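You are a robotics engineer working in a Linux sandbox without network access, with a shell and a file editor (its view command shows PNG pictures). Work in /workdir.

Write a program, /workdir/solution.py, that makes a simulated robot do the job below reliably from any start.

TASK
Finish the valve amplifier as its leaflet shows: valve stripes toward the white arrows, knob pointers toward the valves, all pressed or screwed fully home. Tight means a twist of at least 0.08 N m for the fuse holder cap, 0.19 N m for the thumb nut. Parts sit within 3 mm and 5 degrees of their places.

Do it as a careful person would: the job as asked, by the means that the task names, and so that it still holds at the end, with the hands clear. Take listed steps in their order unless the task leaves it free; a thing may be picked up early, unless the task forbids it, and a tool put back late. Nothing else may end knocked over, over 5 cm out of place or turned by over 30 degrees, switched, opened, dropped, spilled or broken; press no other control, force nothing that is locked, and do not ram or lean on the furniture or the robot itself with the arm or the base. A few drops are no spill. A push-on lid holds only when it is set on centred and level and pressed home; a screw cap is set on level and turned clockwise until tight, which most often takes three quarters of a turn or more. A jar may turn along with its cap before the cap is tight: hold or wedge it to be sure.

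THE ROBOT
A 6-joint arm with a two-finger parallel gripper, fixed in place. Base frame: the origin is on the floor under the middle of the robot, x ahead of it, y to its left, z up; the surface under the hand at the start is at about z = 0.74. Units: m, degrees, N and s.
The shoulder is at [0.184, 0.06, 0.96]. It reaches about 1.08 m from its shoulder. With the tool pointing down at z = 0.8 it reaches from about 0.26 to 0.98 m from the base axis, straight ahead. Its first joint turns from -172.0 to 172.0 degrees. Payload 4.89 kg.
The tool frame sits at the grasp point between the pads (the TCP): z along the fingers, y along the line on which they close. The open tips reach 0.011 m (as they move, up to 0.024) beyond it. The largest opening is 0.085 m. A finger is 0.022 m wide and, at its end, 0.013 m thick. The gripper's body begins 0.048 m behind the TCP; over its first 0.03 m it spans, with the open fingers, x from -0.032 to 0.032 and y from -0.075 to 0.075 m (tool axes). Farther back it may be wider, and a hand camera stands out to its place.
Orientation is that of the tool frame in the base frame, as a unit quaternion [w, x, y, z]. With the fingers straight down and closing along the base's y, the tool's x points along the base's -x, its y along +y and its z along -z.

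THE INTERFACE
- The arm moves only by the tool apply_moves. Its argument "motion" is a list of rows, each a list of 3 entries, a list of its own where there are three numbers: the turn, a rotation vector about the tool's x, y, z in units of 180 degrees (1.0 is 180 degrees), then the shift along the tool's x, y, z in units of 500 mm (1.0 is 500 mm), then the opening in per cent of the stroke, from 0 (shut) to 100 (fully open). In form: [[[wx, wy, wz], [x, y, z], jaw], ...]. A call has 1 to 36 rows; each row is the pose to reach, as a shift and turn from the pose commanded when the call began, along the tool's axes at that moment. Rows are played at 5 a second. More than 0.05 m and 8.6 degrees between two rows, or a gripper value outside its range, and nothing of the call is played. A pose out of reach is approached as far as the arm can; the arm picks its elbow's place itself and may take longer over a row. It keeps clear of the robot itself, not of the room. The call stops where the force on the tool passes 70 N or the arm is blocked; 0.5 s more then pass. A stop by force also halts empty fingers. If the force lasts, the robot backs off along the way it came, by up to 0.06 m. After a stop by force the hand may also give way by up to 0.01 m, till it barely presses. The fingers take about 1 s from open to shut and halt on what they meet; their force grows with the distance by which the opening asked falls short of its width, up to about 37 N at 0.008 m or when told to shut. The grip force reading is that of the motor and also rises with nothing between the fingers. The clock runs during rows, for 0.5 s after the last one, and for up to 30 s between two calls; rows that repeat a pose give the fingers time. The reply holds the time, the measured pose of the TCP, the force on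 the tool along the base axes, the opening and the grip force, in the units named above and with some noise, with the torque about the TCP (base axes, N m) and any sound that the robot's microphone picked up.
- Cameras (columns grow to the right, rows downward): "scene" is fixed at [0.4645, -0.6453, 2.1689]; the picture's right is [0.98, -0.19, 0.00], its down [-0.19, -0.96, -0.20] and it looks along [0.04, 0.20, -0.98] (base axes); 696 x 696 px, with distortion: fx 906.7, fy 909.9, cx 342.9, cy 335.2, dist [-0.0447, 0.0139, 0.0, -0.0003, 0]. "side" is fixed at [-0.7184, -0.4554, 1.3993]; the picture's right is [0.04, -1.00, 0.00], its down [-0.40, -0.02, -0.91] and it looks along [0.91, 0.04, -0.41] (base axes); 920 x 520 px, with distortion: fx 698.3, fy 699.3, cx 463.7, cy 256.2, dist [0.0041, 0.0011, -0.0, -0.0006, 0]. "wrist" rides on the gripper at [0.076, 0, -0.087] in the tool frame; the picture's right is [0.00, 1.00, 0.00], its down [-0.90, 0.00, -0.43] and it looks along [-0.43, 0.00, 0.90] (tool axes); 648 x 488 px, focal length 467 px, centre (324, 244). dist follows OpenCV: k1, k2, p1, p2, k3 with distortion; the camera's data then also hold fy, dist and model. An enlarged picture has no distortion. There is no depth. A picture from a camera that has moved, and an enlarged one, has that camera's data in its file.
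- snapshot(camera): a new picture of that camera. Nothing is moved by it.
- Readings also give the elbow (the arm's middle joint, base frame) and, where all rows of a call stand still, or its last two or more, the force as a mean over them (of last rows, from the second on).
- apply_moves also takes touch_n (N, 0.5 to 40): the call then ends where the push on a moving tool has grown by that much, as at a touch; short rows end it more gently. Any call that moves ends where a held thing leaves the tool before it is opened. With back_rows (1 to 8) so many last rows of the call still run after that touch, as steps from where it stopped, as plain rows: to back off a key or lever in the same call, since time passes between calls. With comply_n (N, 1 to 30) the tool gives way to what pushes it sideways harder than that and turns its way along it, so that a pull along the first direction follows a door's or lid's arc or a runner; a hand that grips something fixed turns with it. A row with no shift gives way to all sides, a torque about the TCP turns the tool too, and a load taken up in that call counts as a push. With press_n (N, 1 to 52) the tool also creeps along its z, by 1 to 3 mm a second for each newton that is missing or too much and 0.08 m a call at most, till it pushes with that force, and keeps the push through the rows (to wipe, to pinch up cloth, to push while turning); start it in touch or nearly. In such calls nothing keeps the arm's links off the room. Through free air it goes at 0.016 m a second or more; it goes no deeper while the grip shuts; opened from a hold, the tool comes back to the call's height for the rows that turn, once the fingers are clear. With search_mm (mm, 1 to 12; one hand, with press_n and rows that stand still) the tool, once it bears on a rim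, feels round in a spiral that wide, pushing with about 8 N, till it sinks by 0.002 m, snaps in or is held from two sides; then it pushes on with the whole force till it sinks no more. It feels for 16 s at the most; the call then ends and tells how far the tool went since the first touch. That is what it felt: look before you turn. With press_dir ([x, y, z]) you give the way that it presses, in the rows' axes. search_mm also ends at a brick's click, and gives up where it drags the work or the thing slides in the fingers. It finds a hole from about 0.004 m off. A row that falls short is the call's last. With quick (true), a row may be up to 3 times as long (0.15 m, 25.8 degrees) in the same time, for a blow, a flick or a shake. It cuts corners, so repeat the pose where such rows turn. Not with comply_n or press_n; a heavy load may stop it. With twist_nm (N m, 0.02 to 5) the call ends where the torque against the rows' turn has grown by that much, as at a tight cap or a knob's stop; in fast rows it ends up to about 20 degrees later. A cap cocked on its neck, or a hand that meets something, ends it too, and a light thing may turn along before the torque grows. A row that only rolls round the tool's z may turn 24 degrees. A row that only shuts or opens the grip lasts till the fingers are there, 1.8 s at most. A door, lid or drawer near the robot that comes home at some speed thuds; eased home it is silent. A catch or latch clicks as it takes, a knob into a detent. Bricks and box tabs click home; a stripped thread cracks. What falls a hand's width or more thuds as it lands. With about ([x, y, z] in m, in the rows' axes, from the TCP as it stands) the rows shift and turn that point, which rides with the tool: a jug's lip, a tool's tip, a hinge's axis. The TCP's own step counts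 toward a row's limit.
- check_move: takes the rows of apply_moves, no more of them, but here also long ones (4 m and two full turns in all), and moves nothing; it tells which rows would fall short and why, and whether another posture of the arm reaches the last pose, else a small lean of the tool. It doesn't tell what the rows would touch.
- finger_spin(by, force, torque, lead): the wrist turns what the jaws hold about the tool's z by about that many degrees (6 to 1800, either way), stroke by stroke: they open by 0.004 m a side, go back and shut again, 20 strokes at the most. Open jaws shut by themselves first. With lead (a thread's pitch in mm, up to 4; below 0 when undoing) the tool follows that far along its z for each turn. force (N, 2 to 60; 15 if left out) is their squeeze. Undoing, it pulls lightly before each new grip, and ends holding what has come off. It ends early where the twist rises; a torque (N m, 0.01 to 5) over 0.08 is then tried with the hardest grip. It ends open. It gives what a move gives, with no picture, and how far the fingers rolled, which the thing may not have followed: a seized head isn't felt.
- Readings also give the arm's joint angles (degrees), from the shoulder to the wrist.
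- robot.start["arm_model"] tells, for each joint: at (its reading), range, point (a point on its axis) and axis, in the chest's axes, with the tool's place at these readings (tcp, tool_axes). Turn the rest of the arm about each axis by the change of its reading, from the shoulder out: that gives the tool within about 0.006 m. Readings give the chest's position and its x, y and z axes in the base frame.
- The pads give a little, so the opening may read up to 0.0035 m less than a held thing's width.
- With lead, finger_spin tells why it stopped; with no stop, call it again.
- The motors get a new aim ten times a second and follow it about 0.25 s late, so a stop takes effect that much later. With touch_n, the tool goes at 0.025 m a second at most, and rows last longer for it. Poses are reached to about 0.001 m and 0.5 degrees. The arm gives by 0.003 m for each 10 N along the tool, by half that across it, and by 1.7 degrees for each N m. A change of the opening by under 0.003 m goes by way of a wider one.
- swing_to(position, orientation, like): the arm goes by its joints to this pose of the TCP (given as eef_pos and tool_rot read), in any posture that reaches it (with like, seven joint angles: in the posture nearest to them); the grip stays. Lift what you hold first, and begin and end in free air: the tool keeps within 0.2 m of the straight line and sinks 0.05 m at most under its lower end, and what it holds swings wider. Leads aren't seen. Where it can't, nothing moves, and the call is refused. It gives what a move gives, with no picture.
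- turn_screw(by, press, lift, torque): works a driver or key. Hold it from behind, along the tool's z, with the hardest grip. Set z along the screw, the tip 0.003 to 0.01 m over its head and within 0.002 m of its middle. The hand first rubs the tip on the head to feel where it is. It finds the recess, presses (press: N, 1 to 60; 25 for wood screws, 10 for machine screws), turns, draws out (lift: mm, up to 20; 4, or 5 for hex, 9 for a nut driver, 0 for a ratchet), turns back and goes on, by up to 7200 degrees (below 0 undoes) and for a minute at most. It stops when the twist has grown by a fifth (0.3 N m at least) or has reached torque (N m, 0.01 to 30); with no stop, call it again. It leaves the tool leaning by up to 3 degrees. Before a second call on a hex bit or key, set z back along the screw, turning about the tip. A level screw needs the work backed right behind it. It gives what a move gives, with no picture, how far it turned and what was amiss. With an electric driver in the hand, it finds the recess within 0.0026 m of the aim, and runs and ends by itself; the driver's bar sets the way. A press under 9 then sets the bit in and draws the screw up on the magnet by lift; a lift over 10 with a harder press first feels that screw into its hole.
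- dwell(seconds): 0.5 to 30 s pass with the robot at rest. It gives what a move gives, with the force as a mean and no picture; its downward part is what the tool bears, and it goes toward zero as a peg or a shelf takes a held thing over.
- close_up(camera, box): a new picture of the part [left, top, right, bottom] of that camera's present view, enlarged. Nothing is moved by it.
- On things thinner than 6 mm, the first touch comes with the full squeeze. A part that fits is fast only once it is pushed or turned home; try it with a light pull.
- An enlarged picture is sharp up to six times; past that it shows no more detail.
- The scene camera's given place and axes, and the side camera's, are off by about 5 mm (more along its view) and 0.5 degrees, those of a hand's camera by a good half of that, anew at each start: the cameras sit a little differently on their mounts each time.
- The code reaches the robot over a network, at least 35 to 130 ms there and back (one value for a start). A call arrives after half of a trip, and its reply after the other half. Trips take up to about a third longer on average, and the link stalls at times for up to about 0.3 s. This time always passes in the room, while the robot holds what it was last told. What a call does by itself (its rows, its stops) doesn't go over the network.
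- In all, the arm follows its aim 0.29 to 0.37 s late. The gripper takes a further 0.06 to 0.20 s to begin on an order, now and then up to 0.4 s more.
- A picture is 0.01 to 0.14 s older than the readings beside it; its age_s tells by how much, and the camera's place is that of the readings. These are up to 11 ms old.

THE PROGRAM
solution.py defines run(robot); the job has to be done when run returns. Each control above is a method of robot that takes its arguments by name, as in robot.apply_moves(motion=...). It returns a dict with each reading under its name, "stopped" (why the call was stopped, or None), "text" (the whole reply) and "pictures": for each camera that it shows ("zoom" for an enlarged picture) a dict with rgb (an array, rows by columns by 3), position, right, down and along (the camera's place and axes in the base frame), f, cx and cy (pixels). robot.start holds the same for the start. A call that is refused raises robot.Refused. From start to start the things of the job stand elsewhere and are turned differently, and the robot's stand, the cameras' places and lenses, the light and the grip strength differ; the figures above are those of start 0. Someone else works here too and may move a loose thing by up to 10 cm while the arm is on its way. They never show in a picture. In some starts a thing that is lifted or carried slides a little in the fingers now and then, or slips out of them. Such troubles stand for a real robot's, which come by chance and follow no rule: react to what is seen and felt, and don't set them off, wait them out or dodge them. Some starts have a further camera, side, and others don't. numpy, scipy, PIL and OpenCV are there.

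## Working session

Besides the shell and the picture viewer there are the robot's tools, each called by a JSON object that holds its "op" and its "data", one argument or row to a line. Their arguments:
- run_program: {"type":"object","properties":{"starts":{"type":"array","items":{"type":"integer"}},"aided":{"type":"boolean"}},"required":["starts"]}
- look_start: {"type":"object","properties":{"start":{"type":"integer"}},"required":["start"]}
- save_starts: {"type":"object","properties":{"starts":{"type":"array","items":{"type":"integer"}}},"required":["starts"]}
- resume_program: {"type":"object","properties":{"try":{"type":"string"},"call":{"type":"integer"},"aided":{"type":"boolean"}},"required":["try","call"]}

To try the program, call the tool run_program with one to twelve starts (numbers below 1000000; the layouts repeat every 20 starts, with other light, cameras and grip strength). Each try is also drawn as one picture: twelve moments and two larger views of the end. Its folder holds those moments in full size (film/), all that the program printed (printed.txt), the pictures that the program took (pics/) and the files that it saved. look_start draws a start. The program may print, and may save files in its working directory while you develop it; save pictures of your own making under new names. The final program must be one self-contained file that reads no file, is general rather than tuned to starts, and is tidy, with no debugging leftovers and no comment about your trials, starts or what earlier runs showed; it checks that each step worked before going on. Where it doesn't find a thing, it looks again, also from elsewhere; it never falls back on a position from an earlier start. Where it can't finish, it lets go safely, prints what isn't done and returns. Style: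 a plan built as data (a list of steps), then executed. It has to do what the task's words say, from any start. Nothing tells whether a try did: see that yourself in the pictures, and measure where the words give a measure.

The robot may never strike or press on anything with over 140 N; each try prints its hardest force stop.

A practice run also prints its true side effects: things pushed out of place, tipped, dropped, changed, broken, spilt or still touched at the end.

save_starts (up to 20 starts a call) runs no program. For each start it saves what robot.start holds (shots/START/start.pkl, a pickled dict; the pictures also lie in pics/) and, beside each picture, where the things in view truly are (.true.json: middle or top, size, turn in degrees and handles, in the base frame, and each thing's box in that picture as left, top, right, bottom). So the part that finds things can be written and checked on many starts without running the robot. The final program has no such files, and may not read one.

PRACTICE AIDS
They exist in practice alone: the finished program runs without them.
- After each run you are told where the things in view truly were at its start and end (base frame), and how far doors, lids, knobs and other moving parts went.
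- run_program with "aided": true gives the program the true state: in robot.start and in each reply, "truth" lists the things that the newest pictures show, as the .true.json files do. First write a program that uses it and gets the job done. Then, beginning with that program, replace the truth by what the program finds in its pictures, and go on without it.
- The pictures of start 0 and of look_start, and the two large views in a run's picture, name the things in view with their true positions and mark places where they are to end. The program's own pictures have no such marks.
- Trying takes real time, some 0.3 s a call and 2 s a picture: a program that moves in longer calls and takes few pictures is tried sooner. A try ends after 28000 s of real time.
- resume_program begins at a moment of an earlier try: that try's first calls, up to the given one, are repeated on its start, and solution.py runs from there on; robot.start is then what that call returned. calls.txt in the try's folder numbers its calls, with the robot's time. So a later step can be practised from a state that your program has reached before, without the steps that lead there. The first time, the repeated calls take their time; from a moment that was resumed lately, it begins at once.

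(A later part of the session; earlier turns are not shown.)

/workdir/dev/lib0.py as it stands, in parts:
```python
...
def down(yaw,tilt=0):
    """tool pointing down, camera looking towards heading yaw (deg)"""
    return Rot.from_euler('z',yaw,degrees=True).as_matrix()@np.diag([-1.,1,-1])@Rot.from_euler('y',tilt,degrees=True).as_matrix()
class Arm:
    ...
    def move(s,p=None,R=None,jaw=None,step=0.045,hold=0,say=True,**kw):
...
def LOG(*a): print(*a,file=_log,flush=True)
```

```bash
cd /workdir; d=$(ls -d runs/* | tail -1); ls $d; cat $d/log.txt | cut -c1-150; ls $d/pics | grep png
```

```text
calls.txt
film
film.png
log.txt
meta.pkl
pics
printed.txt
solution.py
t 2.1 p [ 0.4599 -0.2952  1.0283] err [-0.8874  0.1967  0.22  ] [-0.01 -0.11  0.11] F [-0.1  0.  -0.3] T [0.0, 0.01, -0.03] w 0.0852 0.2 None [] ["joi
dw [-0.8874  0.5967  0.22  ]
snap 1.0064780712127686 (488, 648, 3)
snap 0.7113127708435059 (488, 648, 3)
0 0.3 [-0.9874 -0.5033  0.12  ] 4.2
0 0.6 [-0.0874 -0.4033  0.12  ] 5.1
0 1 [-0.0874 -0.4033  0.12  ] 6.0
0 1.5 [ 1.2126 -0.6033  0.02  ] 6.9
0 2 [ 1.2126 -0.6033  0.12  ] 7.8
0 3 [ 3.0126 -0.4033  0.22  ] 8.6
0 2 [ 2.3126 -0.3033  0.32  ] 9.5
0 1.5 [1.3126 0.5967 0.32  ] 10.4
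0 1 [ 0.3126  0.4967 -0.48  ] 11.3
0 0.5 [ 0.4126 -0.5033 -0.78  ] 12.1
0 0 [-0.7874  0.7967  0.42  ] 13.0
0 -1 [-1.6874 -0.6033  0.32  ] 13.9
0 0 [ 0.1126 -0.3033 -0.48  ] 14.8
1 0.3 [ 0.1126 -0.3033 -0.58  ] 15.7
1 0.6 [ 0.1126 -0.5033  0.72  ] 16.6
1 1 [-0.9874  0.6967  0.72  ] 17.4
1 1.5 [-0.8874  0.4967 -0.28  ] 18.3
1 2 [-0.9874  1.8967 -0.28  ] 19.2
1 3 [ 0.0126  2.6967 -0.08  ] 20.1
1 2 [-1.1874  1.4967 -0.28  ] 21.0
1 1.5 [-1.1874  1.4967 -0.18  ] 21.9
1 1 [-0.7874  0.6967 -0.28  ] 22.7
1 0.5 [ 0.3126 -0.2033  0.92  ] 23.6
1 0 [ 0.3126 -0.2033  0.92  ] 24.5
1 -1 [ 0.2126 -1.4033  0.82  ] 25.3
1 0 [ 0.1126 -0.3033  0.72  ] 26.2
2 0.3 [ 0.1126 -0.3033  0.72  ] 27.1
2 0.6 [ 0.1126 -0.3033  0.72  ] 28.0
2 1 [ 1.3126 -0.3033  0.72  ] 28.8
2 1.5 [ 1.3126 -0.3033  0.72  ] 29.7
2 2 [ 1.3126 -0.3033  2.02  ] 30.6
2 3 [ 0.3126 -0.4033  1.82  ] 31.5
2 2 [ 0.3126 -0.4033  1.82  ] 32.3
2 1.5 [ 0.1126 -0.4033  0.92  ] 33.2
2 1 [0.3126 0.5967 0.12  ] 34.1
2 0.5 [ 0.2126 -0.4033 -0.08  ] 35.0
2 0 [ 0.3126 -0.4033 -1.08  ] 35.8
2 -1 [ 0.1126 -0.4033 -2.08  ] 36.7
2 0 [ 0.3126  0.7967 -1.28  ] 37.6
t 39.2 p [ 0.5695 -0.3056  1.0363] err [ 1.5177  2.9586 -2.7761] [ 0.   -0.24  0.04] F [ 0.  -0.3  0.8] T [0.01, -0.04, 0.02] w 0.0852 0.0 None [] ["j
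dw [ 1.6177  2.9586 -2.2761]
snap 0.9561631679534912 (488, 648, 3)
snap 0.6206221580505371 (488, 648, 3)
t 43.8 p [ 0.5304 -0.383   1.0281] err [1.0033 0.2126 0.02  ] [ 0.08 -0.09  0.06] F [-0.1 -0.7  0.8] T [0.0, -0.02, 0.0] w 0.0852 0.1 None [] ["joints
dw [1.0033 0.3126 0.22  ]
snap 0.87565016746521 (488, 648, 3)
snap 0.638725996017456 (488, 648, 3)
t 50.4 p [ 0.547  -0.2263  1.029 ] err [-1.6033  0.4874  0.92  ] [ 0.23 -0.26  0.13] F [-0.5  0.1  0.1] T [-0.01, 0.02, 0.0] w 0.0852 0.1 None [] ["jo
dw [-1.6033  0.3874  0.82  ]
snap 0.7941515445709229 (488, 648, 3)
snap 0.5917558670043945 (488, 648, 3)
t 53.7 p [ 0.509  -0.1653  1.0001] err [-0.3961 -1.5591 -0.89  ] [ 0.   -0.26 -0.05] F [ 0.4 -0.5 -0.1] T [0.02, 0.01, 0.02] w 0.0852 0.0 None [] ["jo
dw [-0.2961 -1.6591 -0.89  ]
snap 0.7577919960021973 (488, 648, 3)
snap 0.6075513362884521 (488, 648, 3)
t 58.0 p [ 0.4768 -0.4376  1.0024] err [ 0.6981 -2.6988  1.41  ] [ 0.07  0.15 -0.07] F [-1.4  0.3 -0.5] T [-0.01, 0.01, 0.0] w 0.0852 0.1 None [] ["jo
dw [ 0.7981 -2.3988  1.51  ]
snap 0.791975736618042 (488, 648, 3)
snap 0.5934171676635742 (488, 648, 3)
t 61.4 p [ 0.3744 -0.3746  1.0269] err [0.6853 0.7814 0.1292] [-0.11 -0.07 -0.23] F [0.7 0.1 0.2] T [0.02, 0.0, 0.01] w 0.0852 0.0 None [] ["joints al
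dw [0.7853 0.6814 0.1292]
snap 0.8342785835266113 (488, 648, 3)
snap 0.6171586513519287 (488, 648, 3)
t 64.3 p [ 0.3943 -0.1947  1.0286] err [-1.3512  2.0231  1.8292] [-0.   -0.08 -0.25] F [-0.7 -0.7  0.8] T [0.04, -0.04, -0.01] w 0.0852 0.1 None [] ["
dw [-1.3512  1.9231  1.8292]
snap 0.7701151371002197 (488, 648, 3)
snap 0.6018295288085938 (488, 648, 3)
t 67.5 p [ 0.5407 -0.0421  1.0205] err [-1.0874 -1.7033  2.42  ] [ 0.1  -0.24  0.11] F [-0.6 -0.6 -0.2] T [0.01, -0.01, 0.0] w 0.0852 0.1 None [] ["jo
dw [-1.0874 -1.7033  2.32  ]
snap 0.7758481502532959 (488, 648, 3)
snap 0.5971097946166992 (488, 648, 3)
t 71.2 p [ 0.5723 -0.1144  1.0173] err [-0.277  -1.4675 -0.78  ] [ 0.    0.   -0.08] F [ 0.4 -0.9  0.3] T [0.0, 0.01, 0.01] w 0.0852 0.0 None [] ["joi
dw [-0.277  -1.2675 -0.68  ]
snap 0.7985966205596924 (488, 648, 3)
snap 0.651644229888916 (488, 648, 3)
t 74.2 p [0.5014 0.0082 0.9956] err [-1.177   1.1325 -2.48  ] [0.1  0.05 0.02] F [0.2 0.5 0.2] T [0.01, 0.0, -0.02] w 0.0852 0.0 None [] ["joints allo
dw [-0.977   0.9325 -2.58  ]
snap 0.7810392379760742 (488, 648, 3)
snap 0.6130075454711914 (488, 648, 3)
t 79.1 p [ 0.4224 -0.5927  0.9983] err [ 0.6126 -2.3033  0.22  ] [-0.23  0.01 -0.23] F [-0.7  0.3  0.4] T [0.0, 0.01, 0.0] w 0.0852 0.1 None [] ["join
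dw [ 0.7126 -2.2033  0.02  ]
snap 0.795586347579956 (488, 648, 3)
snap 0.6517128944396973 (488, 648, 3)
000_scene.png
000_side.png
000_wrist.png
003_wrist.png
004_zoom.png
053_wrist.png
054_zoom.png
058_wrist.png
059_zoom.png
063_wrist.png
064_zoom.png
067_wrist.png
068_zoom.png
072_wrist.png
073_zoom.png
076_wrist.png
077_zoom.png
081_wrist.png
082_zoom.png
085_wrist.png
086_zoom.png
090_wrist.png
091_zoom.png
094_wrist.png
095_zoom.png
099_wrist.png
100_zoom.png
```

```bash
cd /workdir; cat > dev/mont.py <<'EOF'
import sys,cv2,numpy as np
def mont(ims,cols,out,scale=1,labels=None):
    h=max(i.shape[0] for i in ims); w=max(i.shape[1] for i in ims)
    rows=(len(ims)+cols-1)//cols
    M=np.zeros((rows*h,cols*w,3),np.uint8)
    for k,i in enumerate(ims):
        if i.ndim==2: i=np.dstack([i]*3)
        y,x=k//cols*h,k%cols*w
        M[y:y+i.shape[0],x:x+i.shape[1]]=i
        if labels: cv2.putText(M,str(labels[k]),(x+4,y+int(16/scale)),0,0.5/scale,(0,255,255),max(1,int(1/scale)))
    if scale!=1: M=cv2.resize(M,None,fx=scale,fy=scale,interpolation=cv2.INTER_AREA)
    cv2.imwrite(out,M)
if __name__=='__main__':
    out,cols,scale=sys.argv[1],int(sys.argv[2]),float(sys.argv[3])
    mont([cv2.imread(f) for f in sys.argv[4:]],cols,out,scale,[f.split('/')[-1][:-4] for f in sys.argv[4:]])
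EOF
python3 dev/mont.py /tmp/a.png 3 1 runs/004_start3/pics/{003,053,058,063,076,081,085,090,099}_wrist.png
```

```text
(no output)
```

View /tmp/a.png

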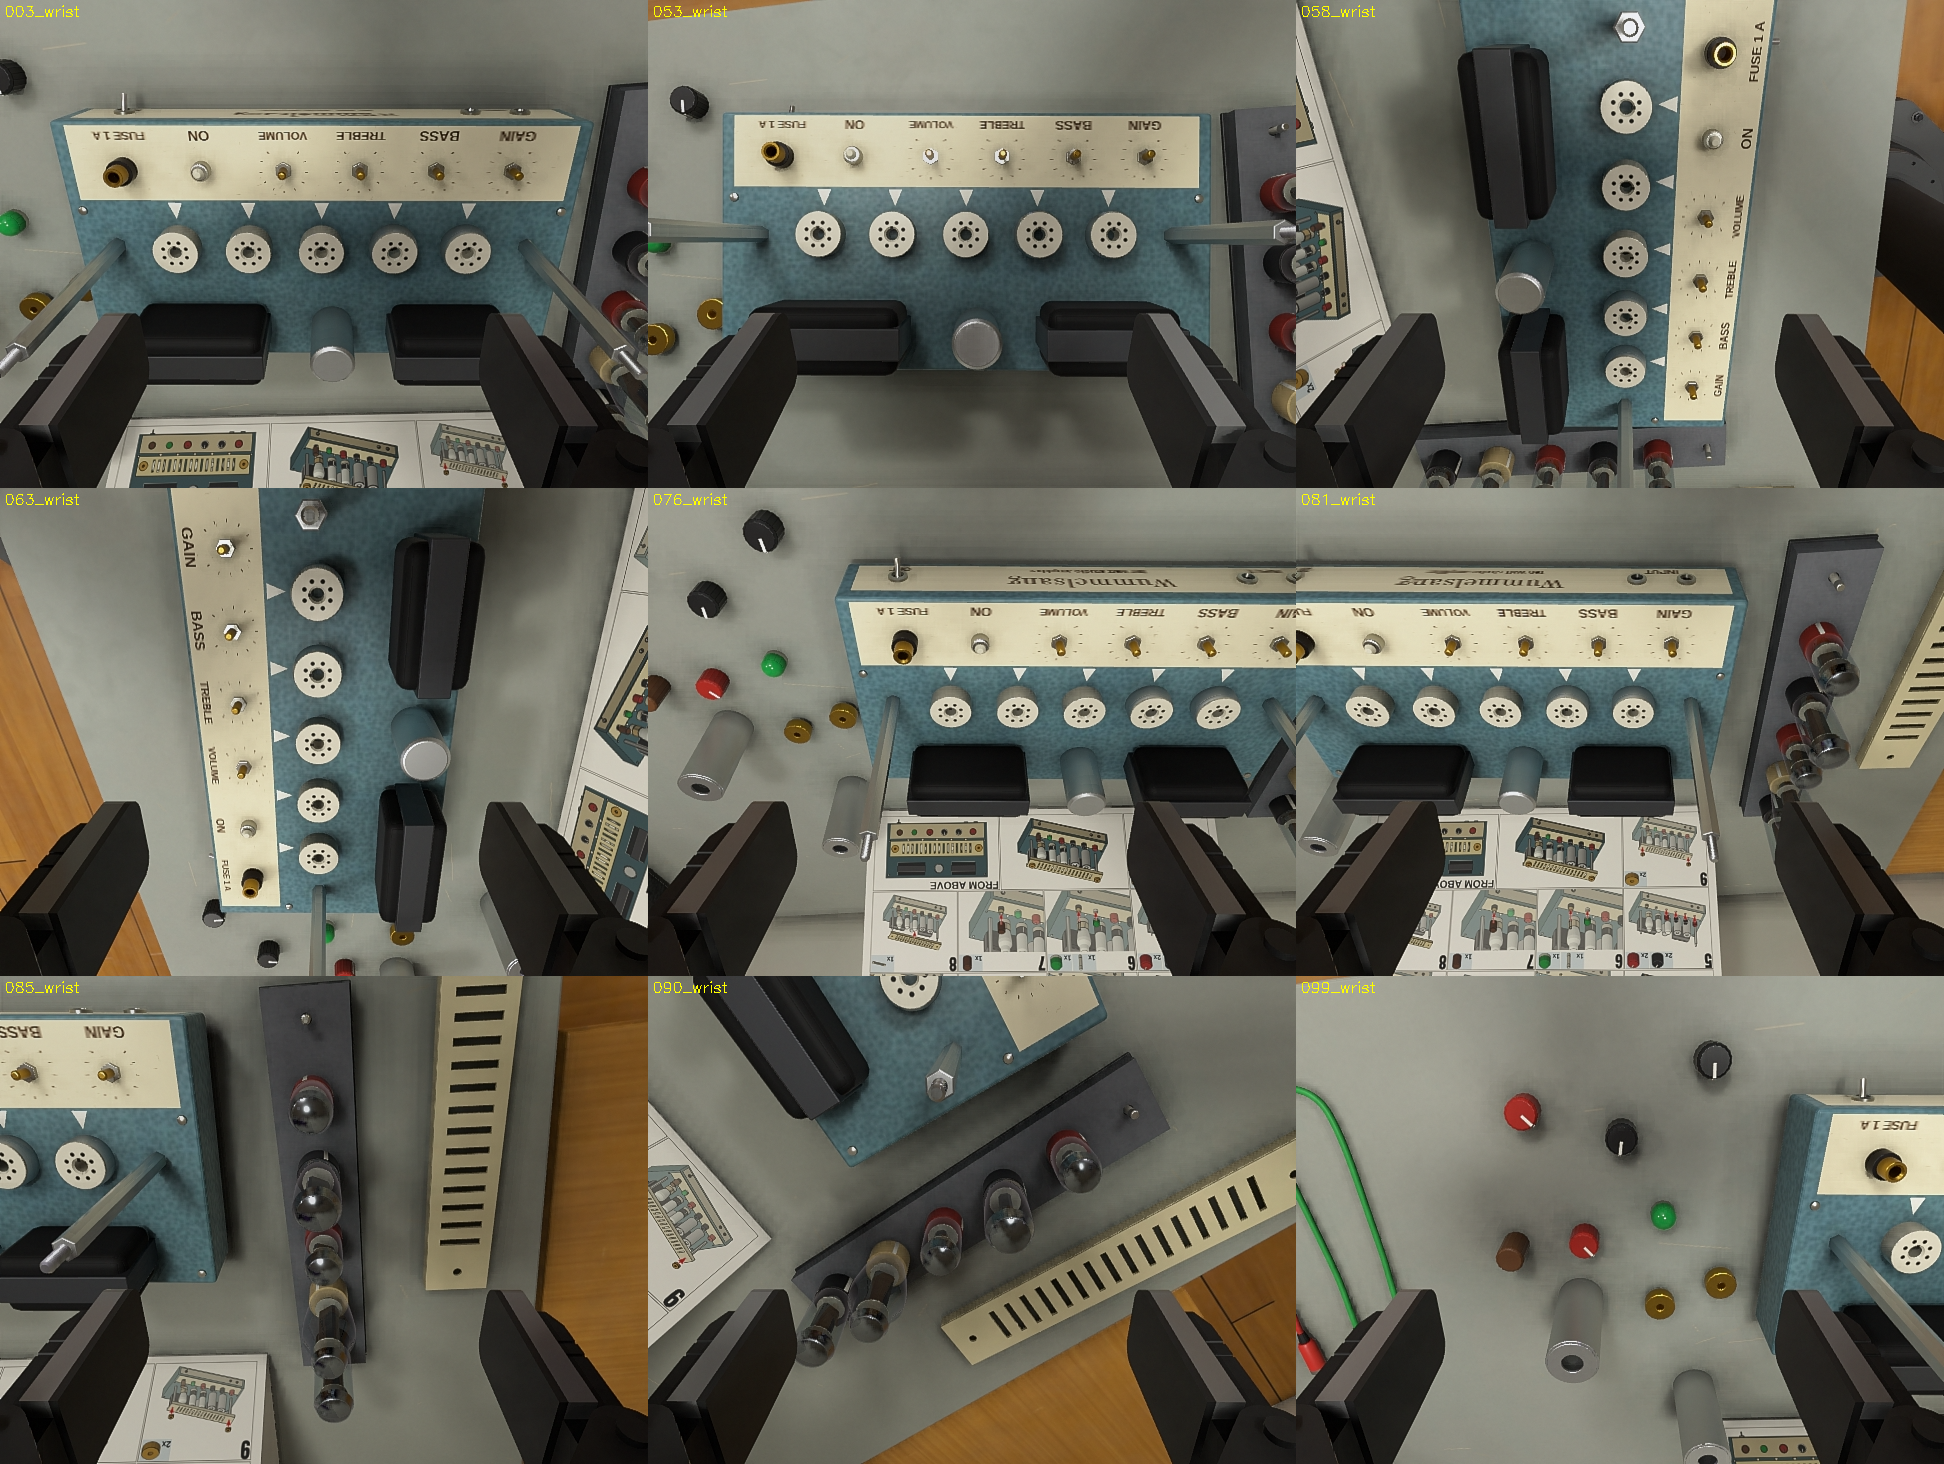

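```bash
cd /workdir; python3 dev/mont.py /tmp/a.png 2 1.5 runs/004_start3/pics/{054,059,082,086}_zoom.png; python3 - <<'EOF'
import pickle,numpy as np
from scipy.spatial.transform import Rotation as Rot
np.set_printoptions(precision=4,suppress=True,linewidth=200)
def q2R(q): return Rot.from_quat([q[1],q[2],q[3],q[0]]).as_matrix()
M=pickle.load(open('runs/004_start3/meta.pkl','rb'))
for m in M[::2]:
    R=q2R(m['rot']); C=np.array([m['right'],m['down'],m['along']]).T
    print(R.T@(m['position']-m['pos']), Rot.from_matrix(R.T@C).as_euler('ZYX',degrees=True),m['f'])
print({k:v for k,v in M[1].items() if k!='rgb'})
for i in range(20):
    d=pickle.load(open(f'shots/{i}/start.pkl','rb')); m=d['pictures']['wrist']
    R=q2R(d['tool_rot']); C=np.array([m['right'],m['down'],m['along']]).T
    print(i,R.T@(m['position']-d['eef_pos']), Rot.from_matrix(R.T@C).as_euler('ZYX',degrees=True),m['f'],m['cx'],m['cy'],m['rgb'].shape,m.get('dist'))
EOF
```

```text
[ 0.0771 -0.0005 -0.0866] [ 89.9421  -0.0128 -25.4196] 467.4
[ 0.0768 -0.0007 -0.0862] [ 89.9181  -0.016  -25.439 ] 467.4
[ 0.0766  0.001  -0.0866] [ 89.9395  -0.0047 -25.4537] 467.4
[ 0.0761 -0.0006 -0.0869] [ 89.9183  -0.0078 -25.4439] 467.4
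[ 0.0765 -0.0008 -0.0867] [ 89.973   -0.0712 -25.4416] 467.4
[ 0.077   0.0001 -0.0866] [ 90.082    0.0255 -25.3909] 467.4
[ 0.0774 -0.0006 -0.0871] [ 90.0293   0.0529 -25.4471] 467.4
[ 0.0768 -0.0005 -0.0868] [ 90.0323   0.0547 -25.459 ] 467.4
[ 0.0769 -0.0008 -0.0869] [ 89.9522   0.0229 -25.3923] 467.4
[ 0.0768  0.0005 -0.0866] [ 89.9572   0.0041 -25.4431] 467.4
[ 0.077   0.0002 -0.0868] [ 89.9565   0.0152 -25.4567] 467.4
[ 0.0773 -0.0005 -0.0865] [ 89.9769   0.0782 -25.4111] 467.4
{'position': array([ 0.3832, -0.2857,  1.1147]), 'right': array([ 0.1228,  0.9924, -0.0001]), 'down': array([ 0.8955, -0.1108,  0.431 ]), 'along': array([ 0.4278, -0.053 , -0.9023]), 'f': 934.8, 'cx': 324.0, 'cy': 288.0, 'age_s': 0.04, 'pos': [0.4599, -0.2948, 1.0283], 'rot': [0.001, 0.062, 0.998, 0.0], 'box': [162, 100, 486, 344]}
0 [ 0.0754  0.0006 -0.0863] [ 89.8993  -0.0463 -25.4734] 467.4 324.0 244.0 (488, 648, 3) None
1 [ 0.0772 -0.0006 -0.0866] [ 90.0921   0.018  -25.4939] 467.4 324.0 244.0 (488, 648, 3) None
2 [ 0.0768  0.0006 -0.0867] [ 90.0061  -0.0649 -25.4606] 467.4 324.0 244.0 (488, 648, 3) None
3 [ 0.0772 -0.0006 -0.0867] [ 89.9314   0.0358 -25.4478] 467.4 324.0 244.0 (488, 648, 3) None
4 [ 0.0767 -0.0008 -0.0865] [ 90.0059   0.0526 -25.4991] 467.4 324.0 244.0 (488, 648, 3) None
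5 [ 0.0752 -0.0003 -0.0868] [ 90.1024   0.0714 -25.4373] 467.4 324.0 244.0 (488, 648, 3) None
6 [ 0.0754 -0.0003 -0.0863] [ 90.0232   0.0145 -25.517 ] 467.4 324.0 244.0 (488, 648, 3) None
7 [ 0.0752 -0.0004 -0.0868] [ 90.0017  -0.1271 -25.517 ] 467.4 324.0 244.0 (488, 648, 3) None
8 [ 0.075   0.0005 -0.0868] [ 89.9622   0.0013 -25.4537] 467.4 324.0 244.0 (488, 648, 3) None
9 [ 0.0752  0.0001 -0.0863] [ 89.932   -0.0332 -25.4734] 467.4 324.0 244.0 (488, 648, 3) None
10 [ 0.0767 -0.0009 -0.0865] [ 90.0126  -0.0812 -25.4299] 467.4 324.0 244.0 (488, 648, 3) None
11 [ 0.0774  0.0002 -0.0866] [ 90.0017   0.046  -25.4863] 467.4 324.0 244.0 (488, 648, 3) None
12 [ 0.0753  0.     -0.087 ] [ 89.9581  -0.0009 -25.5247] 467.4 324.0 244.0 (488, 648, 3) None
13 [ 0.0769  0.0008 -0.0866] [ 90.0517   0.036  -25.6503] 467.4 324.0 244.0 (488, 648, 3) None
14 [ 0.0761 -0.0011 -0.0866] [ 90.0692   0.0277 -25.4298] 467.4 324.0 244.0 (488, 648, 3) None
15 [ 0.0765  0.0006 -0.0868] [ 90.0175  -0.011  -25.3914] 467.4 324.0 244.0 (488, 648, 3) None
16 [ 0.0764  0.0008 -0.0865] [ 90.0624   0.017  -25.5375] 467.4 324.0 244.0 (488, 648, 3) None
17 [ 0.0759  0.0005 -0.0868] [ 89.9791   0.0592 -25.4555] 467.4 324.0 244.0 (488, 648, 3) None
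18 [ 0.0759  0.0009 -0.0866] [ 89.9579  -0.028  -25.4914] 467.4 324.0 244.0 (488, 648, 3) None
19 [ 0.0752  0.0006 -0.0866] [ 89.9253  -0.029  -25.5067] 467.4 324.0 244.0 (488, 648, 3) None
```

View /tmp/a.png

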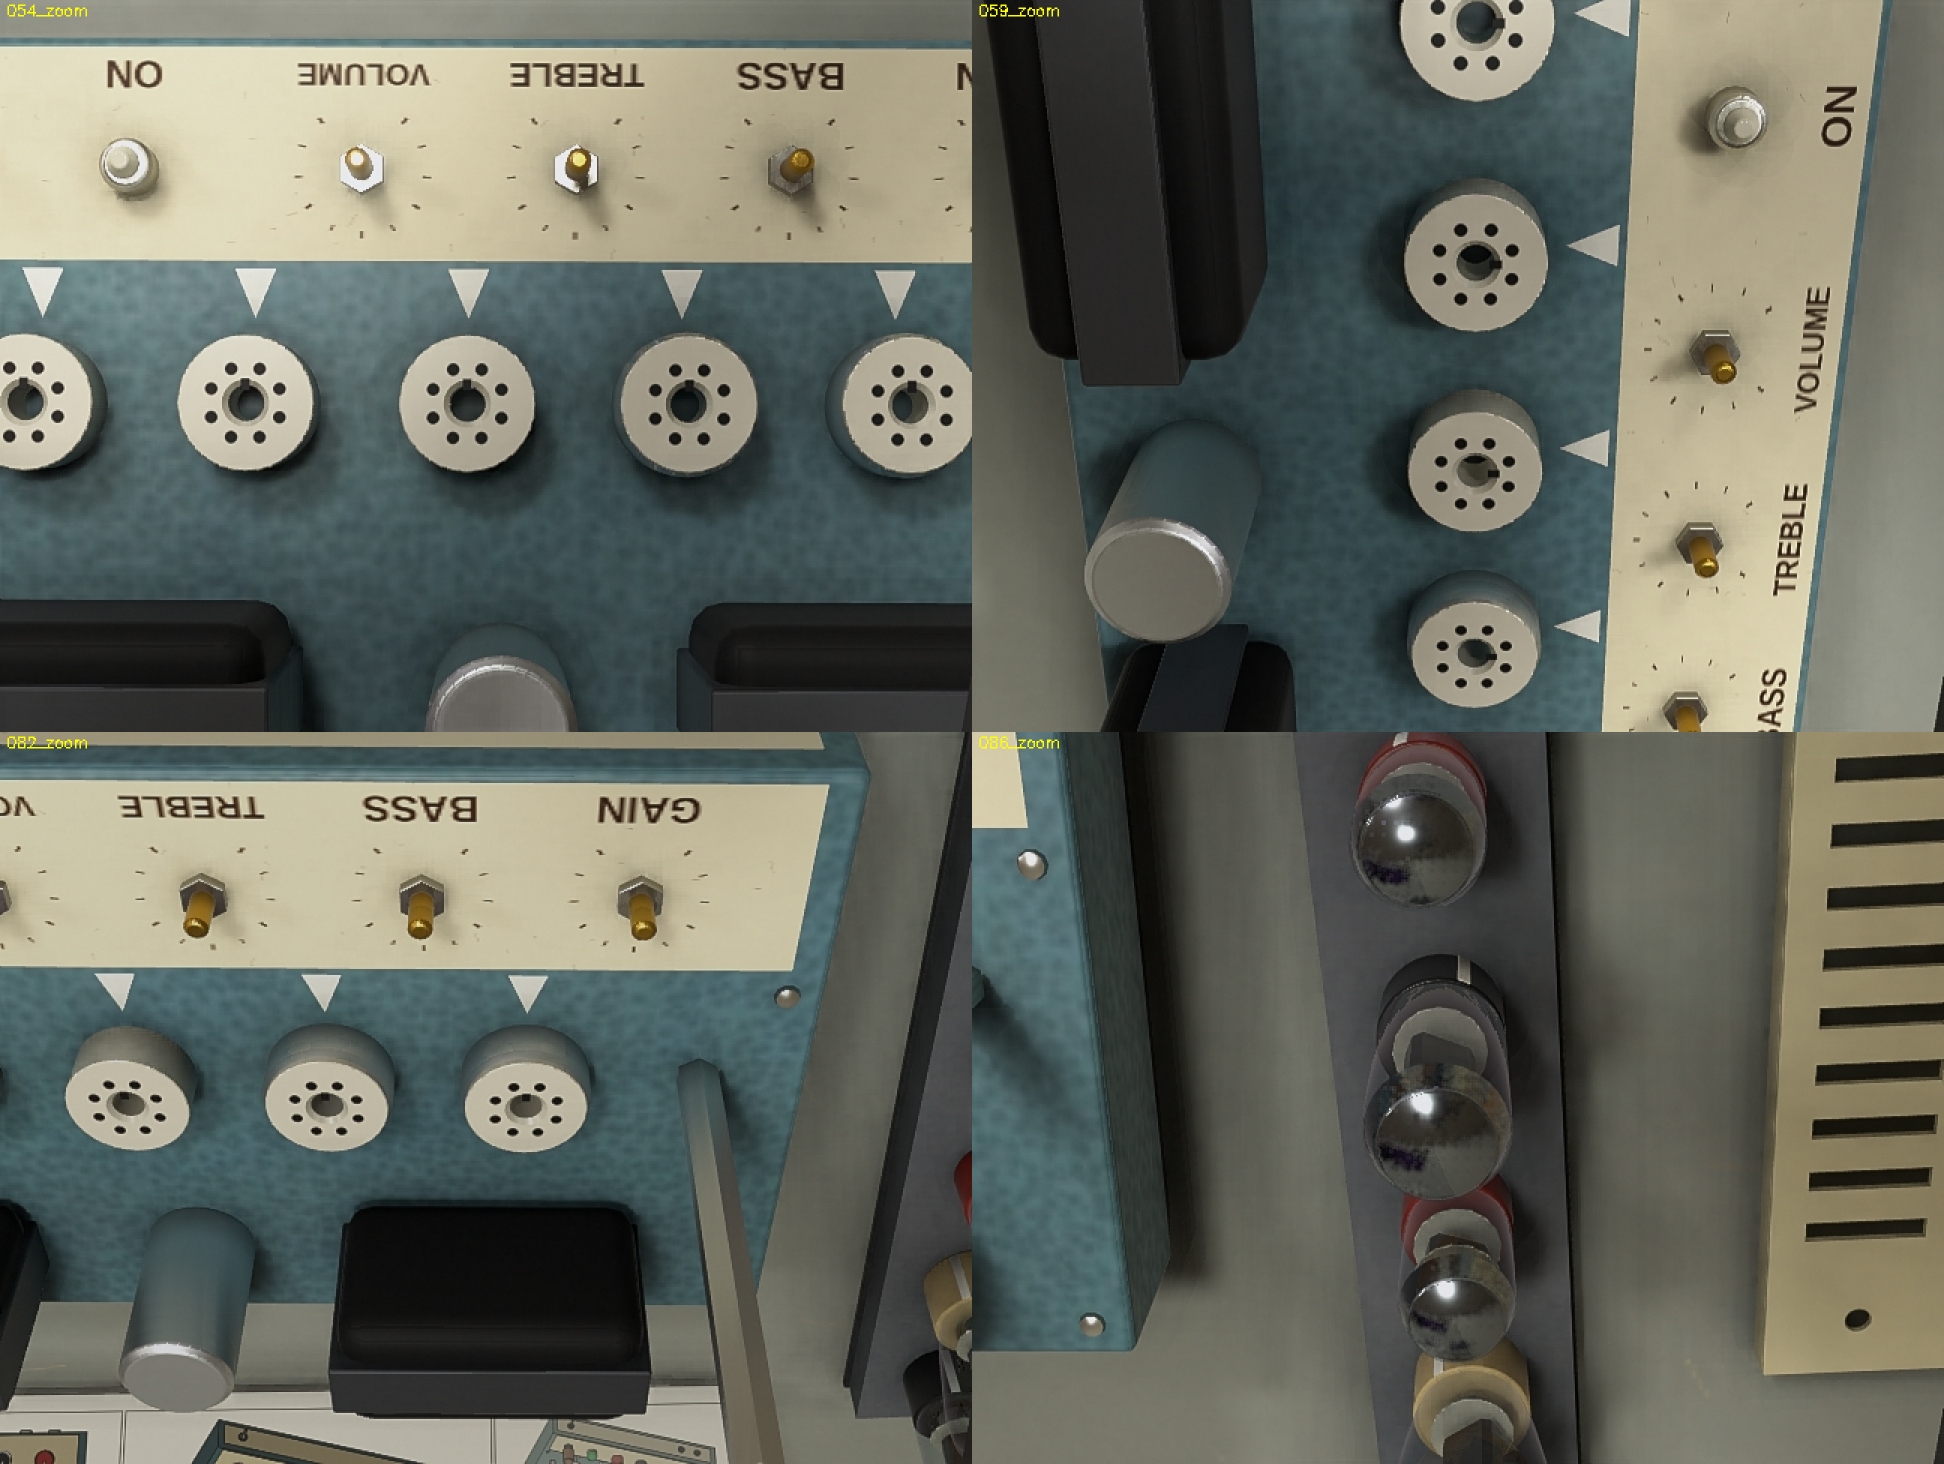

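```bash
cd /workdir; cat > dev/vis0.py <<'EOF'
import numpy as np, cv2, pickle, json
from scipy.spatial.transform import Rotation as Rot
from scipy.optimize import least_squares
np.set_printoptions(precision=4,suppress=True,linewidth=200)
def q2R(q): return Rot.from_quat([q[1],q[2],q[3],q[0]]).as_matrix()
def rz(a): return Rot.from_euler('z',a,degrees=True).as_matrix()
class Cam:
    def __init__(s,p,fix=np.zeros(6)):
        s.rgb=p['rgb']; R=np.array([p['right'],p['down'],p['along']]).T
        u,_,v=np.linalg.svd(R); R=u@v
        s.pos=np.array(p['position'])+R@fix[:3]; s.R=R@Rot.from_rotvec(fix[3:6]).as_matrix()
        s.f=np.array([p['f'],p.get('fy',p['f'])]); s.c=np.array([p['cx'],p['cy']])-0.5; s.dist=p.get('dist')
    def proj(s,P):
        q=(np.asarray(P)-s.pos)@s.R; xy=q[...,:2]/q[...,2:]
        if s.dist is not None:
            k1,k2,p1,p2,k3=s.dist; x,y=xy[...,0],xy[...,1]; r=x*x+y*y; g=1+r*(k1+r*(k2+r*k3))
            xy=np.stack([x*g+2*p1*x*y+p2*(r+2*x*x),y*g+p1*(r+2*y*y)+2*p2*x*y],-1)
        return xy*s.f+s.c
    def ray(s,uv):
        xy=(np.asarray(uv,float)-s.c)/s.f
        return np.concatenate([xy,np.ones(xy.shape[:-1]+(1,))],-1)@s.R.T
    def onz(s,uv,z):
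        d=s.ray(uv); return s.pos+d*((z-s.pos[2])/d[...,2:])
    def ortho(s,o,ex,ey,nx,ny,res):
        X,Y=np.meshgrid((np.arange(nx)-(nx-1)/2)*res,(np.arange(ny)-(ny-1)/2)*res)
        uv=s.proj(np.array(o)+X[...,None]*ex+Y[...,None]*ey).astype(np.float32)
        return cv2.remap(s.rgb,uv[...,0],uv[...,1],cv2.INTER_CUBIC)
def tri(cams,uvs):
    A=np.zeros((3,3));b=np.zeros(3)
    for c,uv in zip(cams,uvs):
        d=c.ray(uv); d/=np.linalg.norm(d); M=np.eye(3)-np.outer(d,d); A+=M; b+=M@c.pos
    return np.linalg.solve(A,b)
EOF
cat > dev/ba0.py <<'EOF'
from vis0 import *
M=pickle.load(open('../runs/004_start3/meta.pkl','rb'))
cams=[Cam(m) for m in M]
C=np.array([0.539,-0.305,0]);Rc=rz(-97)
for a,b in (((176,253),(170,233)),((321,252),(318,234)),((468,253),(466,234))):
    pass
P=tri([cams[0],cams[4],cams[6]],[(321,252),(1625-1296,256),(318,743-488)]); print(Rc.T@(P-C))
P=tri([cams[0],cams[4],cams[6]],[(176,253),(1626-1296,107),(318,857-488)]); print(Rc.T@(P-C))
P=tri([cams[0],cams[4],cams[6]],[(468,253),(1625-1296,371),(317,593-488)]); print(Rc.T@(P-C))
EOF
cd dev; python3 ba0.py
```

```text
[ 0.0007 -0.0055  0.812 ]
[ 0.1058 -0.0059  0.8131]
[-0.1056 -0.0054  0.8127]
```

```bash
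cd /workdir/dev; cat > ba0.py <<'EOF'
from vis0 import *
from mont import mont
M=pickle.load(open('../runs/004_start3/meta.pkl','rb'))[:16]
def pins(sp,r):
    a=np.radians(22.5+45*np.arange(8))
    return np.array([[k*sp+r*np.cos(t),r*np.sin(t),0] for k in range(-2,3) for t in a])
C=np.array([0.539,-0.305,0])+rz(-97)@[0,-0.0055,0.8125]
x=np.r_[np.zeros(6),C,-97,0.052,0.0087,0,0,0]
def cam(m,x):
    c=Cam(m,x[:6]); z=c.f[0]/467.4; c.f=c.f*(1+x[12]); c.c=c.c+x[13:15]*z; return c
def detect(c,x,search):
    Rc=rz(x[9]); out=[];ims=[]
    res=0.0002
    for k in range(5):
        o=x[6:9]+Rc@[(k-2)*x[10],0,0]
        n=int(0.026/res)+2*int(search/res)+1
        uv=c.proj(o+np.array([[-.013,-.013,0],[.013,.013,0],[.013,-.013,0],[-.013,.013,0]]))
        if (uv<0).any() or (uv>[647,487]).any(): continue
        g=c.ortho(o,Rc[:,0],Rc[:,1],n,n,res).mean(2).astype(np.float32)
        m=int(0.026/res)+1
        X,Y=np.meshgrid((np.arange(m)-(m-1)/2)*res,(np.arange(m)-(m-1)/2)*res)
        P=pins(0,x[11])[:8]
        T=np.ones((m,m),np.float32)
        for p in P: T-=np.clip((0.0014-np.hypot(X-p[0],Y-p[1]))/0.0005+.5,0,1)
        mask=((np.hypot(X,Y)>0.0065)&(np.hypot(X,Y)<0.013)).astype(np.float32)
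        s=cv2.matchTemplate(g,T,cv2.TM_CCOEFF_NORMED,mask=mask); _,v,_,l=cv2.minMaxLoc(s)
        if v<0.6: continue
        for j,p in enumerate(P):
            cx=l[0]+(m-1)/2+p[0]/res; cy=l[1]+(m-1)/2+p[1]/res
            for it in range(3):
                w=cv2.getRectSubPix(g,(25,25),(cx,cy)); xx,yy=np.meshgrid(np.arange(25)-12,np.arange(25)-12); r=np.hypot(xx,yy)
                hi=np.median(w[(r>10)&(r<12)]); lo=w[r<4].min(); ww=np.clip((hi-w)/(hi-lo)-.3,0,.4)*(r<11)
                cx+=(ww*xx).sum()/ww.sum(); cy+=(ww*yy).sum()/ww.sum()
            W=o+Rc@[(cx-(n-1)/2)*res,(cy-(n-1)/2)*res,0]
            out.append((k*8+j,c.proj(W)))
    return out
for it,search in enumerate((0.008,0.002)):
    obs=[detect(cam(m,x),x,search) for m in M]
    print([len(o) for o in obs])
    def res(x,split=False):
        P=pins(x[10],x[11])@rz(x[9]).T+x[6:9]
        r=[(cam(m,x).proj(P[[i for i,_ in o]])-np.array([u for _,u in o]))/(m['f']/467.4) for m,o in zip(M,obs) if o]
        return r if split else np.concatenate(r).ravel()
    for free in (12,15):
        s=least_squares(lambda y:res(np.r_[y,np.zeros(15-free)]),x[:free],x_scale='jac')
        y=np.r_[s.x,np.zeros(15-free)]
        print(y[:3]*1000,np.degrees(y[3:6]),y[6:10],y[10:12]*1000,y[12:],np.sqrt(np.mean(s.fun**2)))
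        if free==12: x=y
for r in res(x,True): print(r.mean(0),r.std(0))
np.save('x3.npy',x)
EOF
python3 ba0.py
```

```text
[40, 24, 40, 24, 40, 24, 40, 24, 32, 16, 32, 16, 40, 24, 40, 24]
[3.406  2.2076 3.4429] [ 0.255  -0.2726 -0.0218] [  0.5335  -0.3044   0.8157 -97.186 ] [52.0026  8.6688] [0. 0. 0.] 0.16870151486478838
[3.6959 1.9875 6.3258] [ 0.417  -0.2142 -0.0197] [  0.5335  -0.3043   0.8157 -97.1951] [52.0057  8.6675] [-0.0085  0.906  -1.6057] 0.1612942504137536
[40, 24, 40, 24, 40, 24, 40, 24, 32, 16, 32, 16, 40, 24, 40, 24]
[3.4087 2.211  3.4449] [ 0.2555 -0.2731 -0.0213] [  0.5335  -0.3044   0.8157 -97.186 ] [52.0025  8.6691] [0. 0. 0.] 0.17039001637761586
[3.6927 1.984  6.3327] [ 0.4222 -0.2155 -0.0192] [  0.5335  -0.3043   0.8157 -97.195 ] [52.0058  8.6677] [-0.0085  0.891  -1.6543] 0.16299384763603725
[-0.1527 -0.014 ] [0.0341 0.0447]
[-0.1597 -0.0365] [0.0206 0.0421]
[-0.0017  0.0176] [0.0347 0.0616]
[-0.022  0.014] [0.023  0.0371]
[-0.2342 -0.1772] [0.0229 0.0604]
[-0.2218 -0.0448] [0.021 0.067]
[-0.13    0.2422] [0.069  0.0653]
[-0.1223  0.2125] [0.0374 0.0306]
[ 0.2846 -0.2125] [0.0631 0.0485]
[ 0.2364 -0.1932] [0.0343 0.034 ]
[0.262  0.0041] [0.2935 0.0569]
[0.3273 0.0163] [0.0223 0.0218]
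[0.1221 0.1254] [0.0476 0.0611]
[0.0918 0.1489] [0.0218 0.0562]
[-0.0361 -0.0572] [0.1023 0.0563]
[ 0.0267 -0.1132] [0.0586 0.0175]
```

```bash
cd /workdir; cat dev/lib0.py > solution.py; cat >> solution.py <<'EOF'
def run(robot):
    a=Arm(robot)
    C=np.array([0.5335,-0.3044,0.]); yaw=-7.186
    Rc=Rot.from_euler('z',yaw-90,degrees=True).as_matrix()
    meta=[]; last={}
    def snap(box=None,cam='wrist',tag=''):
        r=robot.snapshot(camera=cam) if box is None else robot.close_up(camera=cam,box=box)
        p=list(r['pictures'].values())[0]
        meta.append(dict(p,pos=a.r['eef_pos'],rot=a.r['tool_rot'],box=box,tag=tag,cam=cam,w=a.r['gripper_width']))
        if box is None: last[cam]=p
    def zoom(pt,size,tag,cam='wrist'):
        p=last[cam]; d=np.array(pt)-p['position']; z=d@p['along']
        u=p['cx']+p['f']*(d@p['right'])/z; v=p['cy']+p['f']*(d@p['down'])/z; h=p['f']*size/z/2
        try: snap([int(u-h),int(v-h),int(u+h),int(v+h)],cam,tag)
        except robot.Refused as e: LOG(tag,e)
    def look(pt,dist,head,tilt=0):
        R=down(head,tilt); cam=np.array([.076,0,-.087]); al=np.array([-.43,0,.903])
        p=np.array(pt)-R@(cam+al*dist)
        r=a.move(p,R,hold=2)
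        snap(tag='full')
    W=lambda x,y,z: C+Rc@[x,y,z]
    for head,tilt in ((yaw,-25),(yaw,20),(yaw+60,-10),(yaw-60,-10)):
        look(W(0,-0.03,0.81),0.36,head,tilt)
        zoom(W(0,0,.816),0.16,'cal')
        zoom(W(-.105,-.055,.81),0.085,'shaft')
        zoom(W(.105,-.055,.81),0.085,'fuse')
    for sx in (-1,1):
      for head,tilt in ((yaw,-25),(yaw-sx*70,-10)):
        look(W(sx*.15,0,0.935),0.25,head,tilt)
        zoom(W(sx*.15,0,.935),0.05,'post')
    look([.5,-.59,.77],0.36,yaw,-25)
    for t,p in (('knob',[.44,-.591,.75]),('knob',[.522,-.631,.75]),('jewel',[.507,-.566,.75]),('cap',[.521,-.688,.755])):
        zoom(p,0.05,t)
    zoom([.581,-.643,.782],0.12,'can')
    zoom([.58,-.54,.75],0.1,'nut')
    a.move(a.cp+[0,0,0.12])
    look([.62,-.05,.80],0.40,yaw,0)
    look([.64,-.05,.80],0.33,-90,-30)
    for t,p in (('fuse',[.48,-.045,.76]),('short',[.532,-.048,.785]),('tall',[.588,-.05,.796]),('rect',[.7,-.056,.802])):
        zoom(p,0.05 if t=='fuse' else .13,t)
    look([.55,.07,.75],0.33,0,-25)
    zoom([.40,.08,.75],0.09,'guard')
    look([.55,.07,.75],0.33,0,25)
    zoom([.40,.08,.75],0.09,'guard')
    a.move([0.45,-0.55,1.05],down(0))
    snap(cam='side'); snap(cam='scene')
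    s=last['side']; head=np.degrees(np.arctan2(*(a.p-s['position'])[1::-1])); LOG(s['position'],head)
    for jaw in (100,45,30,0):
        a.move(R=down(head),jaw=jaw,hold=8); zoom(a.p+[0,0,0.07],0.24,'grip','side'); snap(tag='grip')
    a.move(R=down(head+90),hold=2); zoom(a.p+[0,0,0.07],0.28,'grip','side')
    pickle.dump(meta,open('meta.pkl','wb'))
EOF
```

```text
(no output)
```

{"op": "run_program", "data": {
  "starts": [3]
}}

```text
start 3: the program ran to its end; ended at 65 s after 72 calls; force stops 0; side effects: none; picture: runs/005_start3/film.png
truly, at the start (base frame, m): amplifier chassis middle [0.539, -0.305, 0.841], turned -97.0 degrees; fuse middle [0.48, -0.045, 0.76], turned -93.0 degrees; valve guard middle [0.549, 0.069, 0.747], turned -4.0 degrees; short preamp valve middle [0.532, -0.048, 0.785], turned -78.0 degrees; valve shield can middle [0.581, -0.643, 0.782], turned -94.0 degrees; short preamp valve middle [0.644, -0.053, 0.785], turned -113.0 degrees; valve shield can middle [0.695, -0.551, 0.782], turned -117.0 degrees; tall power valve middle [0.588, -0.05, 0.796], turned -118.0 degrees; tall power valve middle [0.756, -0.059, 0.796], turned -83.0 degrees; bulbous rectifier valve middle [0.7, -0.056, 0.802], turned -63.0 degrees; pointer knob middle [0.522, -0.631, 0.749], turned -57.0 degrees; pointer knob middle [0.394, -0.524, 0.749], turned -93.0 degrees; pointer knob middle [0.44, -0.591, 0.749], turned -103.0 degrees; pointer knob middle [0.414, -0.659, 0.749], turned -52.0 degrees; lamp jewel middle [0.507, -0.566, 0.75], turned -63.0 degrees; fuse holder cap middle [0.521, -0.688, 0.755], turned -109.0 degrees
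truly, at the end (base frame, m): amplifier chassis middle [0.539, -0.305, 0.841], turned -97.0 degrees; fuse middle [0.48, -0.045, 0.76], turned -93.0 degrees; valve guard middle [0.549, 0.069, 0.747], turned -4.0 degrees; short preamp valve middle [0.532, -0.048, 0.785], turned -78.0 degrees; valve shield can middle [0.581, -0.643, 0.782], turned -94.0 degrees; short preamp valve middle [0.644, -0.053, 0.785], turned -113.0 degrees; valve shield can middle [0.695, -0.551, 0.782], turned -117.0 degrees; tall power valve middle [0.588, -0.05, 0.796], turned -118.0 degrees; tall power valve middle [0.756, -0.059, 0.796], turned -83.0 degrees; bulbous rectifier valve middle [0.7, -0.056, 0.802], turned -63.0 degrees; pointer knob middle [0.522, -0.631, 0.749], turned -57.0 degrees; pointer knob middle [0.394, -0.524, 0.749], turned -93.0 degrees; pointer knob middle [0.44, -0.591, 0.749], turned -103.0 degrees; pointer knob middle [0.414, -0.659, 0.749], turned -52.0 degrees; lamp jewel middle [0.507, -0.566, 0.75], turned -63.0 degrees; fuse holder cap middle [0.521, -0.688, 0.755], turned -109.0 degrees
```

```bash
cd /workdir; d=$(ls -d runs/* | tail -1); cat $d/log.txt | cut -c1-170; cd dev; python3 - <<EOF
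import pickle,cv2
from mont import mont
M=pickle.load(open('../$d/meta.pkl','rb'))
print([(i,m['tag'],m['rgb'].shape[:2]) for i,m in enumerate(M)])
I=[i for i,m in enumerate(M) if m['box'] and m['tag'] in('shaft','fuse','post')][:12]
mont([M[i]['rgb'][...,::-1] for i in I],4,'/tmp/a.png',0.75,I)
I=[i for i,m in enumerate(M) if m['box'] and i>23 and m['tag']!='grip']
mont([M[i]['rgb'][...,::-1] for i in I],4,'/tmp/b.png',0.75,I)
EOF
```

```text
t 2.3 p [ 0.332  -0.2786  0.9933] err [-1.0529  0.5274  0.8286] [-0.22  0.14 -0.21] F [-0.1  0.  -0.3] T [-0.05, 0.0, -0.01] w 0.0852 0.1 None [] ['mean force', "joints a
t 5.0 p [ 0.5122 -0.3004  1.0635] err [1.142  1.1705 2.8268] [ 0.09 -0.04  0.05] F [0.  0.2 0.1] T [0.01, 0.04, -0.03] w 0.0852 0.1 None [] ['mean force', "joints allow a
t 8.2 p [ 0.434  -0.3957  1.0308] err [ 2.1553 -0.2919  0.0204] [ 0.02  0.14 -0.01] F [ 0.3 -0.2 -0.9] T [-0.01, 0.02, 0.02] w 0.0852 0.0 None [] ['mean force', "joints a
t 12.7 p [ 0.4563 -0.1908  1.0309] err [-1.3158  0.2075  0.1204] [ 0.11  0.01 -0.04] F [-0.5  0.1 -0.6] T [0.0, 0.01, -0.02] w 0.0852 0.0 None [] ['mean force', "joints a
t 15.8 p [ 0.4645 -0.1448  1.0479] err [-1.2615 -0.1281  0.4623] [ 0.06 -0.23  0.09] F [ 0.1  0.2 -0.1] T [0.0, 0.0, -0.03] w 0.0852 0.1 None [] ['mean force', "joints al
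t 18.9 p [ 0.527  -0.2037  1.0675] err [-0.0826  0.9047  1.3278] [-0.16 -0.06  0.17] F [ 0.1 -0.1  0.9] T [0.02, -0.01, -0.04] w 0.0852 0.0 None [] ['mean force', "joints
t 21.9 p [ 0.4283 -0.4437  1.0467] err [ 0.0658 -1.3845 -0.7377] [ 0.02 -0.01 -0.14] F [ 0.4 -0.6 -0.9] T [-0.02, 0.03, -0.01] w 0.0852 0.1 None [] ['mean force', "joints
t 25.0 p [ 0.5034 -0.3989  1.0665] err [0.8874 0.5793 0.3278] [0.05 0.13 0.02] F [-1.2  0.7  0.1] T [0.0, 0.0, 0.0] w 0.0852 0.1 None [] ['mean force', "joints allow a tu
t 28.0 p [ 0.3285 -0.5689  0.9521] err [-0.8173 -0.4199 -0.3714] [ 0.03  0.12 -0.15] F [0.2 0.7 0.4] T [0.02, 0.01, 0.04] w 0.0852 0.1 None [] ['mean force', "joints allo
t 30.0 p [ 0.3276 -0.569   1.0705] err [-1.7173 -0.5199 -1.9714] [ 0.14  0.12 -0.17] F [-0.2 -0.3  1.2] T [0.0, 0.0, 0.01] w 0.0852 0.1 None [] ["joints allow a turn abou
t 33.7 p [ 0.5247 -0.0383  1.0735] err [-0.0541 -0.3087 -0.7   ] [ 0.12  0.11 -0.08] F [0.6 0.3 0. ] T [-0.04, -0.05, -0.06] w 0.0852 0.1 None [] ['mean force', "joints a
t 37.0 p [0.638  0.112  0.9494] err [-2.     -0.5661 -0.3727] [-0.31  0.    0.08] F [ 0.1  0.4 -0.5] T [-0.01, -0.01, -0.01] w 0.0852 0.0 None [] ['mean force', "joints a
t 40.8 p [0.4017 0.0722 0.9135] err [0.5939 2.2    0.1287] [-0.09 -0.07  0.14] F [ 0.3  0.  -0.3] T [-0.01, 0.01, 0.01] w 0.0852 0.0 None [] ['mean force', "joints allow 
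guard -61 is not a number from 0 to 488
t 43.5 p [0.5795 0.0717 0.9704] err [0.0575 1.7    1.3276] [-0.22 -0.18 -0.05] F [ 0.1  0.2 -0.3] T [-0.02, 0.02, 0.01] w 0.0852 0.1 None [] ['mean force', "joints allow 
guard -31 is not a number from 0 to 488
t 48.2 p [ 0.4495 -0.5504  1.0499] err [-0.5 -0.4 -0.1] [-0.23  0.    0.  ] F [-0.6  0.   0.5] T [0.0, -0.01, 0.05] w 0.0852 0.1 None [] ["joints allow a turn about the t
[-0.0482 -1.0051  1.1278] 42.41490286087127
t 52.8 p [ 0.4504 -0.5504  1.0495] err [ 0.4 -0.4 -0.5] [-0.26  0.02 -0.15] F [0.1 0.3 0.4] T [0.0, -0.01, 0.01] w 0.0852 0.1 None [] ['mean force', "joints allow a turn 
grip -54 is not a number from 0 to 520
t 56.2 p [ 0.4504 -0.5504  1.0495] err [ 0.4 -0.4 -0.5] [-0.26  0.02 -0.15] F [0.4 0.6 0.5] T [-0.04, 0.0, 0.04] w 0.0382 0.0 None [] ['mean force', "joints allow a turn 
grip -54 is not a number from 0 to 520
t 59.2 p [ 0.4504 -0.5504  1.0495] err [ 0.4 -0.4 -0.5] [-0.26  0.02 -0.15] F [-0.4  0.7 -0.3] T [0.02, 0.0, 0.0] w 0.0254 0.1 None [] ['mean force', "joints allow a turn
grip -54 is not a number from 0 to 520
t 62.3 p [ 0.4495 -0.5503  1.0495] err [-0.5 -0.3 -0.5] [-0.26  0.02 -0.15] F [0.9 0.9 0.8] T [-0.01, 0.03, -0.01] w 0.0 17.1 None [] ['mean force', "joints allow a turn 
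grip -54 is not a number from 0 to 520
t 64.9 p [ 0.4524 -0.5495  1.0507] err [2.4 0.5 0.7] [-0.35 -0.22 22.72] F [-0.3 -0.4  0.4] T [0.03, -0.01, 0.02] w 0.0 17.2 None [] ['out of reach, approached as far as 
grip -75 is not a number from 0 to 520
[(0, 'full', (488, 648)), (1, 'cal', (488, 648)), (2, 'shaft', (488, 648)), (3, 'fuse', (488, 648)), (4, 'full', (488, 648)), (5, 'cal', (488, 648)), (6, 'shaft', (488, 648)), (7, 'fuse', (488, 648)), (8, 'full', (488, 648)), (9, 'cal', (488, 648)), (10, 'shaft', (488, 648)), (11, 'fuse', (488, 648)), (12, 'full', (488, 648)), (13, 'cal', (488, 648)), (14, 'shaft', (488, 648)), (15, 'fuse', (488, 648)), (16, 'full', (488, 648)), (17, 'post', (488, 648)), (18, 'full', (488, 648)), (19, 'post', (488, 648)), (20, 'full', (488, 648)), (21, 'post', (488, 648)), (22, 'full', (488, 648)), (23, 'post', (488, 648)), (24, 'full', (488, 648)), (25, 'knob', (488, 648)), (26, 'knob', (488, 648)), (27, 'jewel', (488, 648)), (28, 'cap', (488, 648)), (29, 'can', (488, 648)), (30, 'nut', (488, 648)), (31, 'full', (488, 648)), (32, 'full', (488, 648)), (33, 'fuse', (488, 648)), (34, 'short', (488, 648)), (35, 'tall', (488, 648)), (36, 'rect', (488, 648)), (37, 'full', (488, 648)), (38, 'full', (488, 648)), (39, '', (520, 920)), (40, '', (696, 696)), (41, 'grip', (488, 648)), (42, 'grip', (488, 648)), (43, 'grip', (488, 648)), (44, 'grip', (488, 648))]
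```

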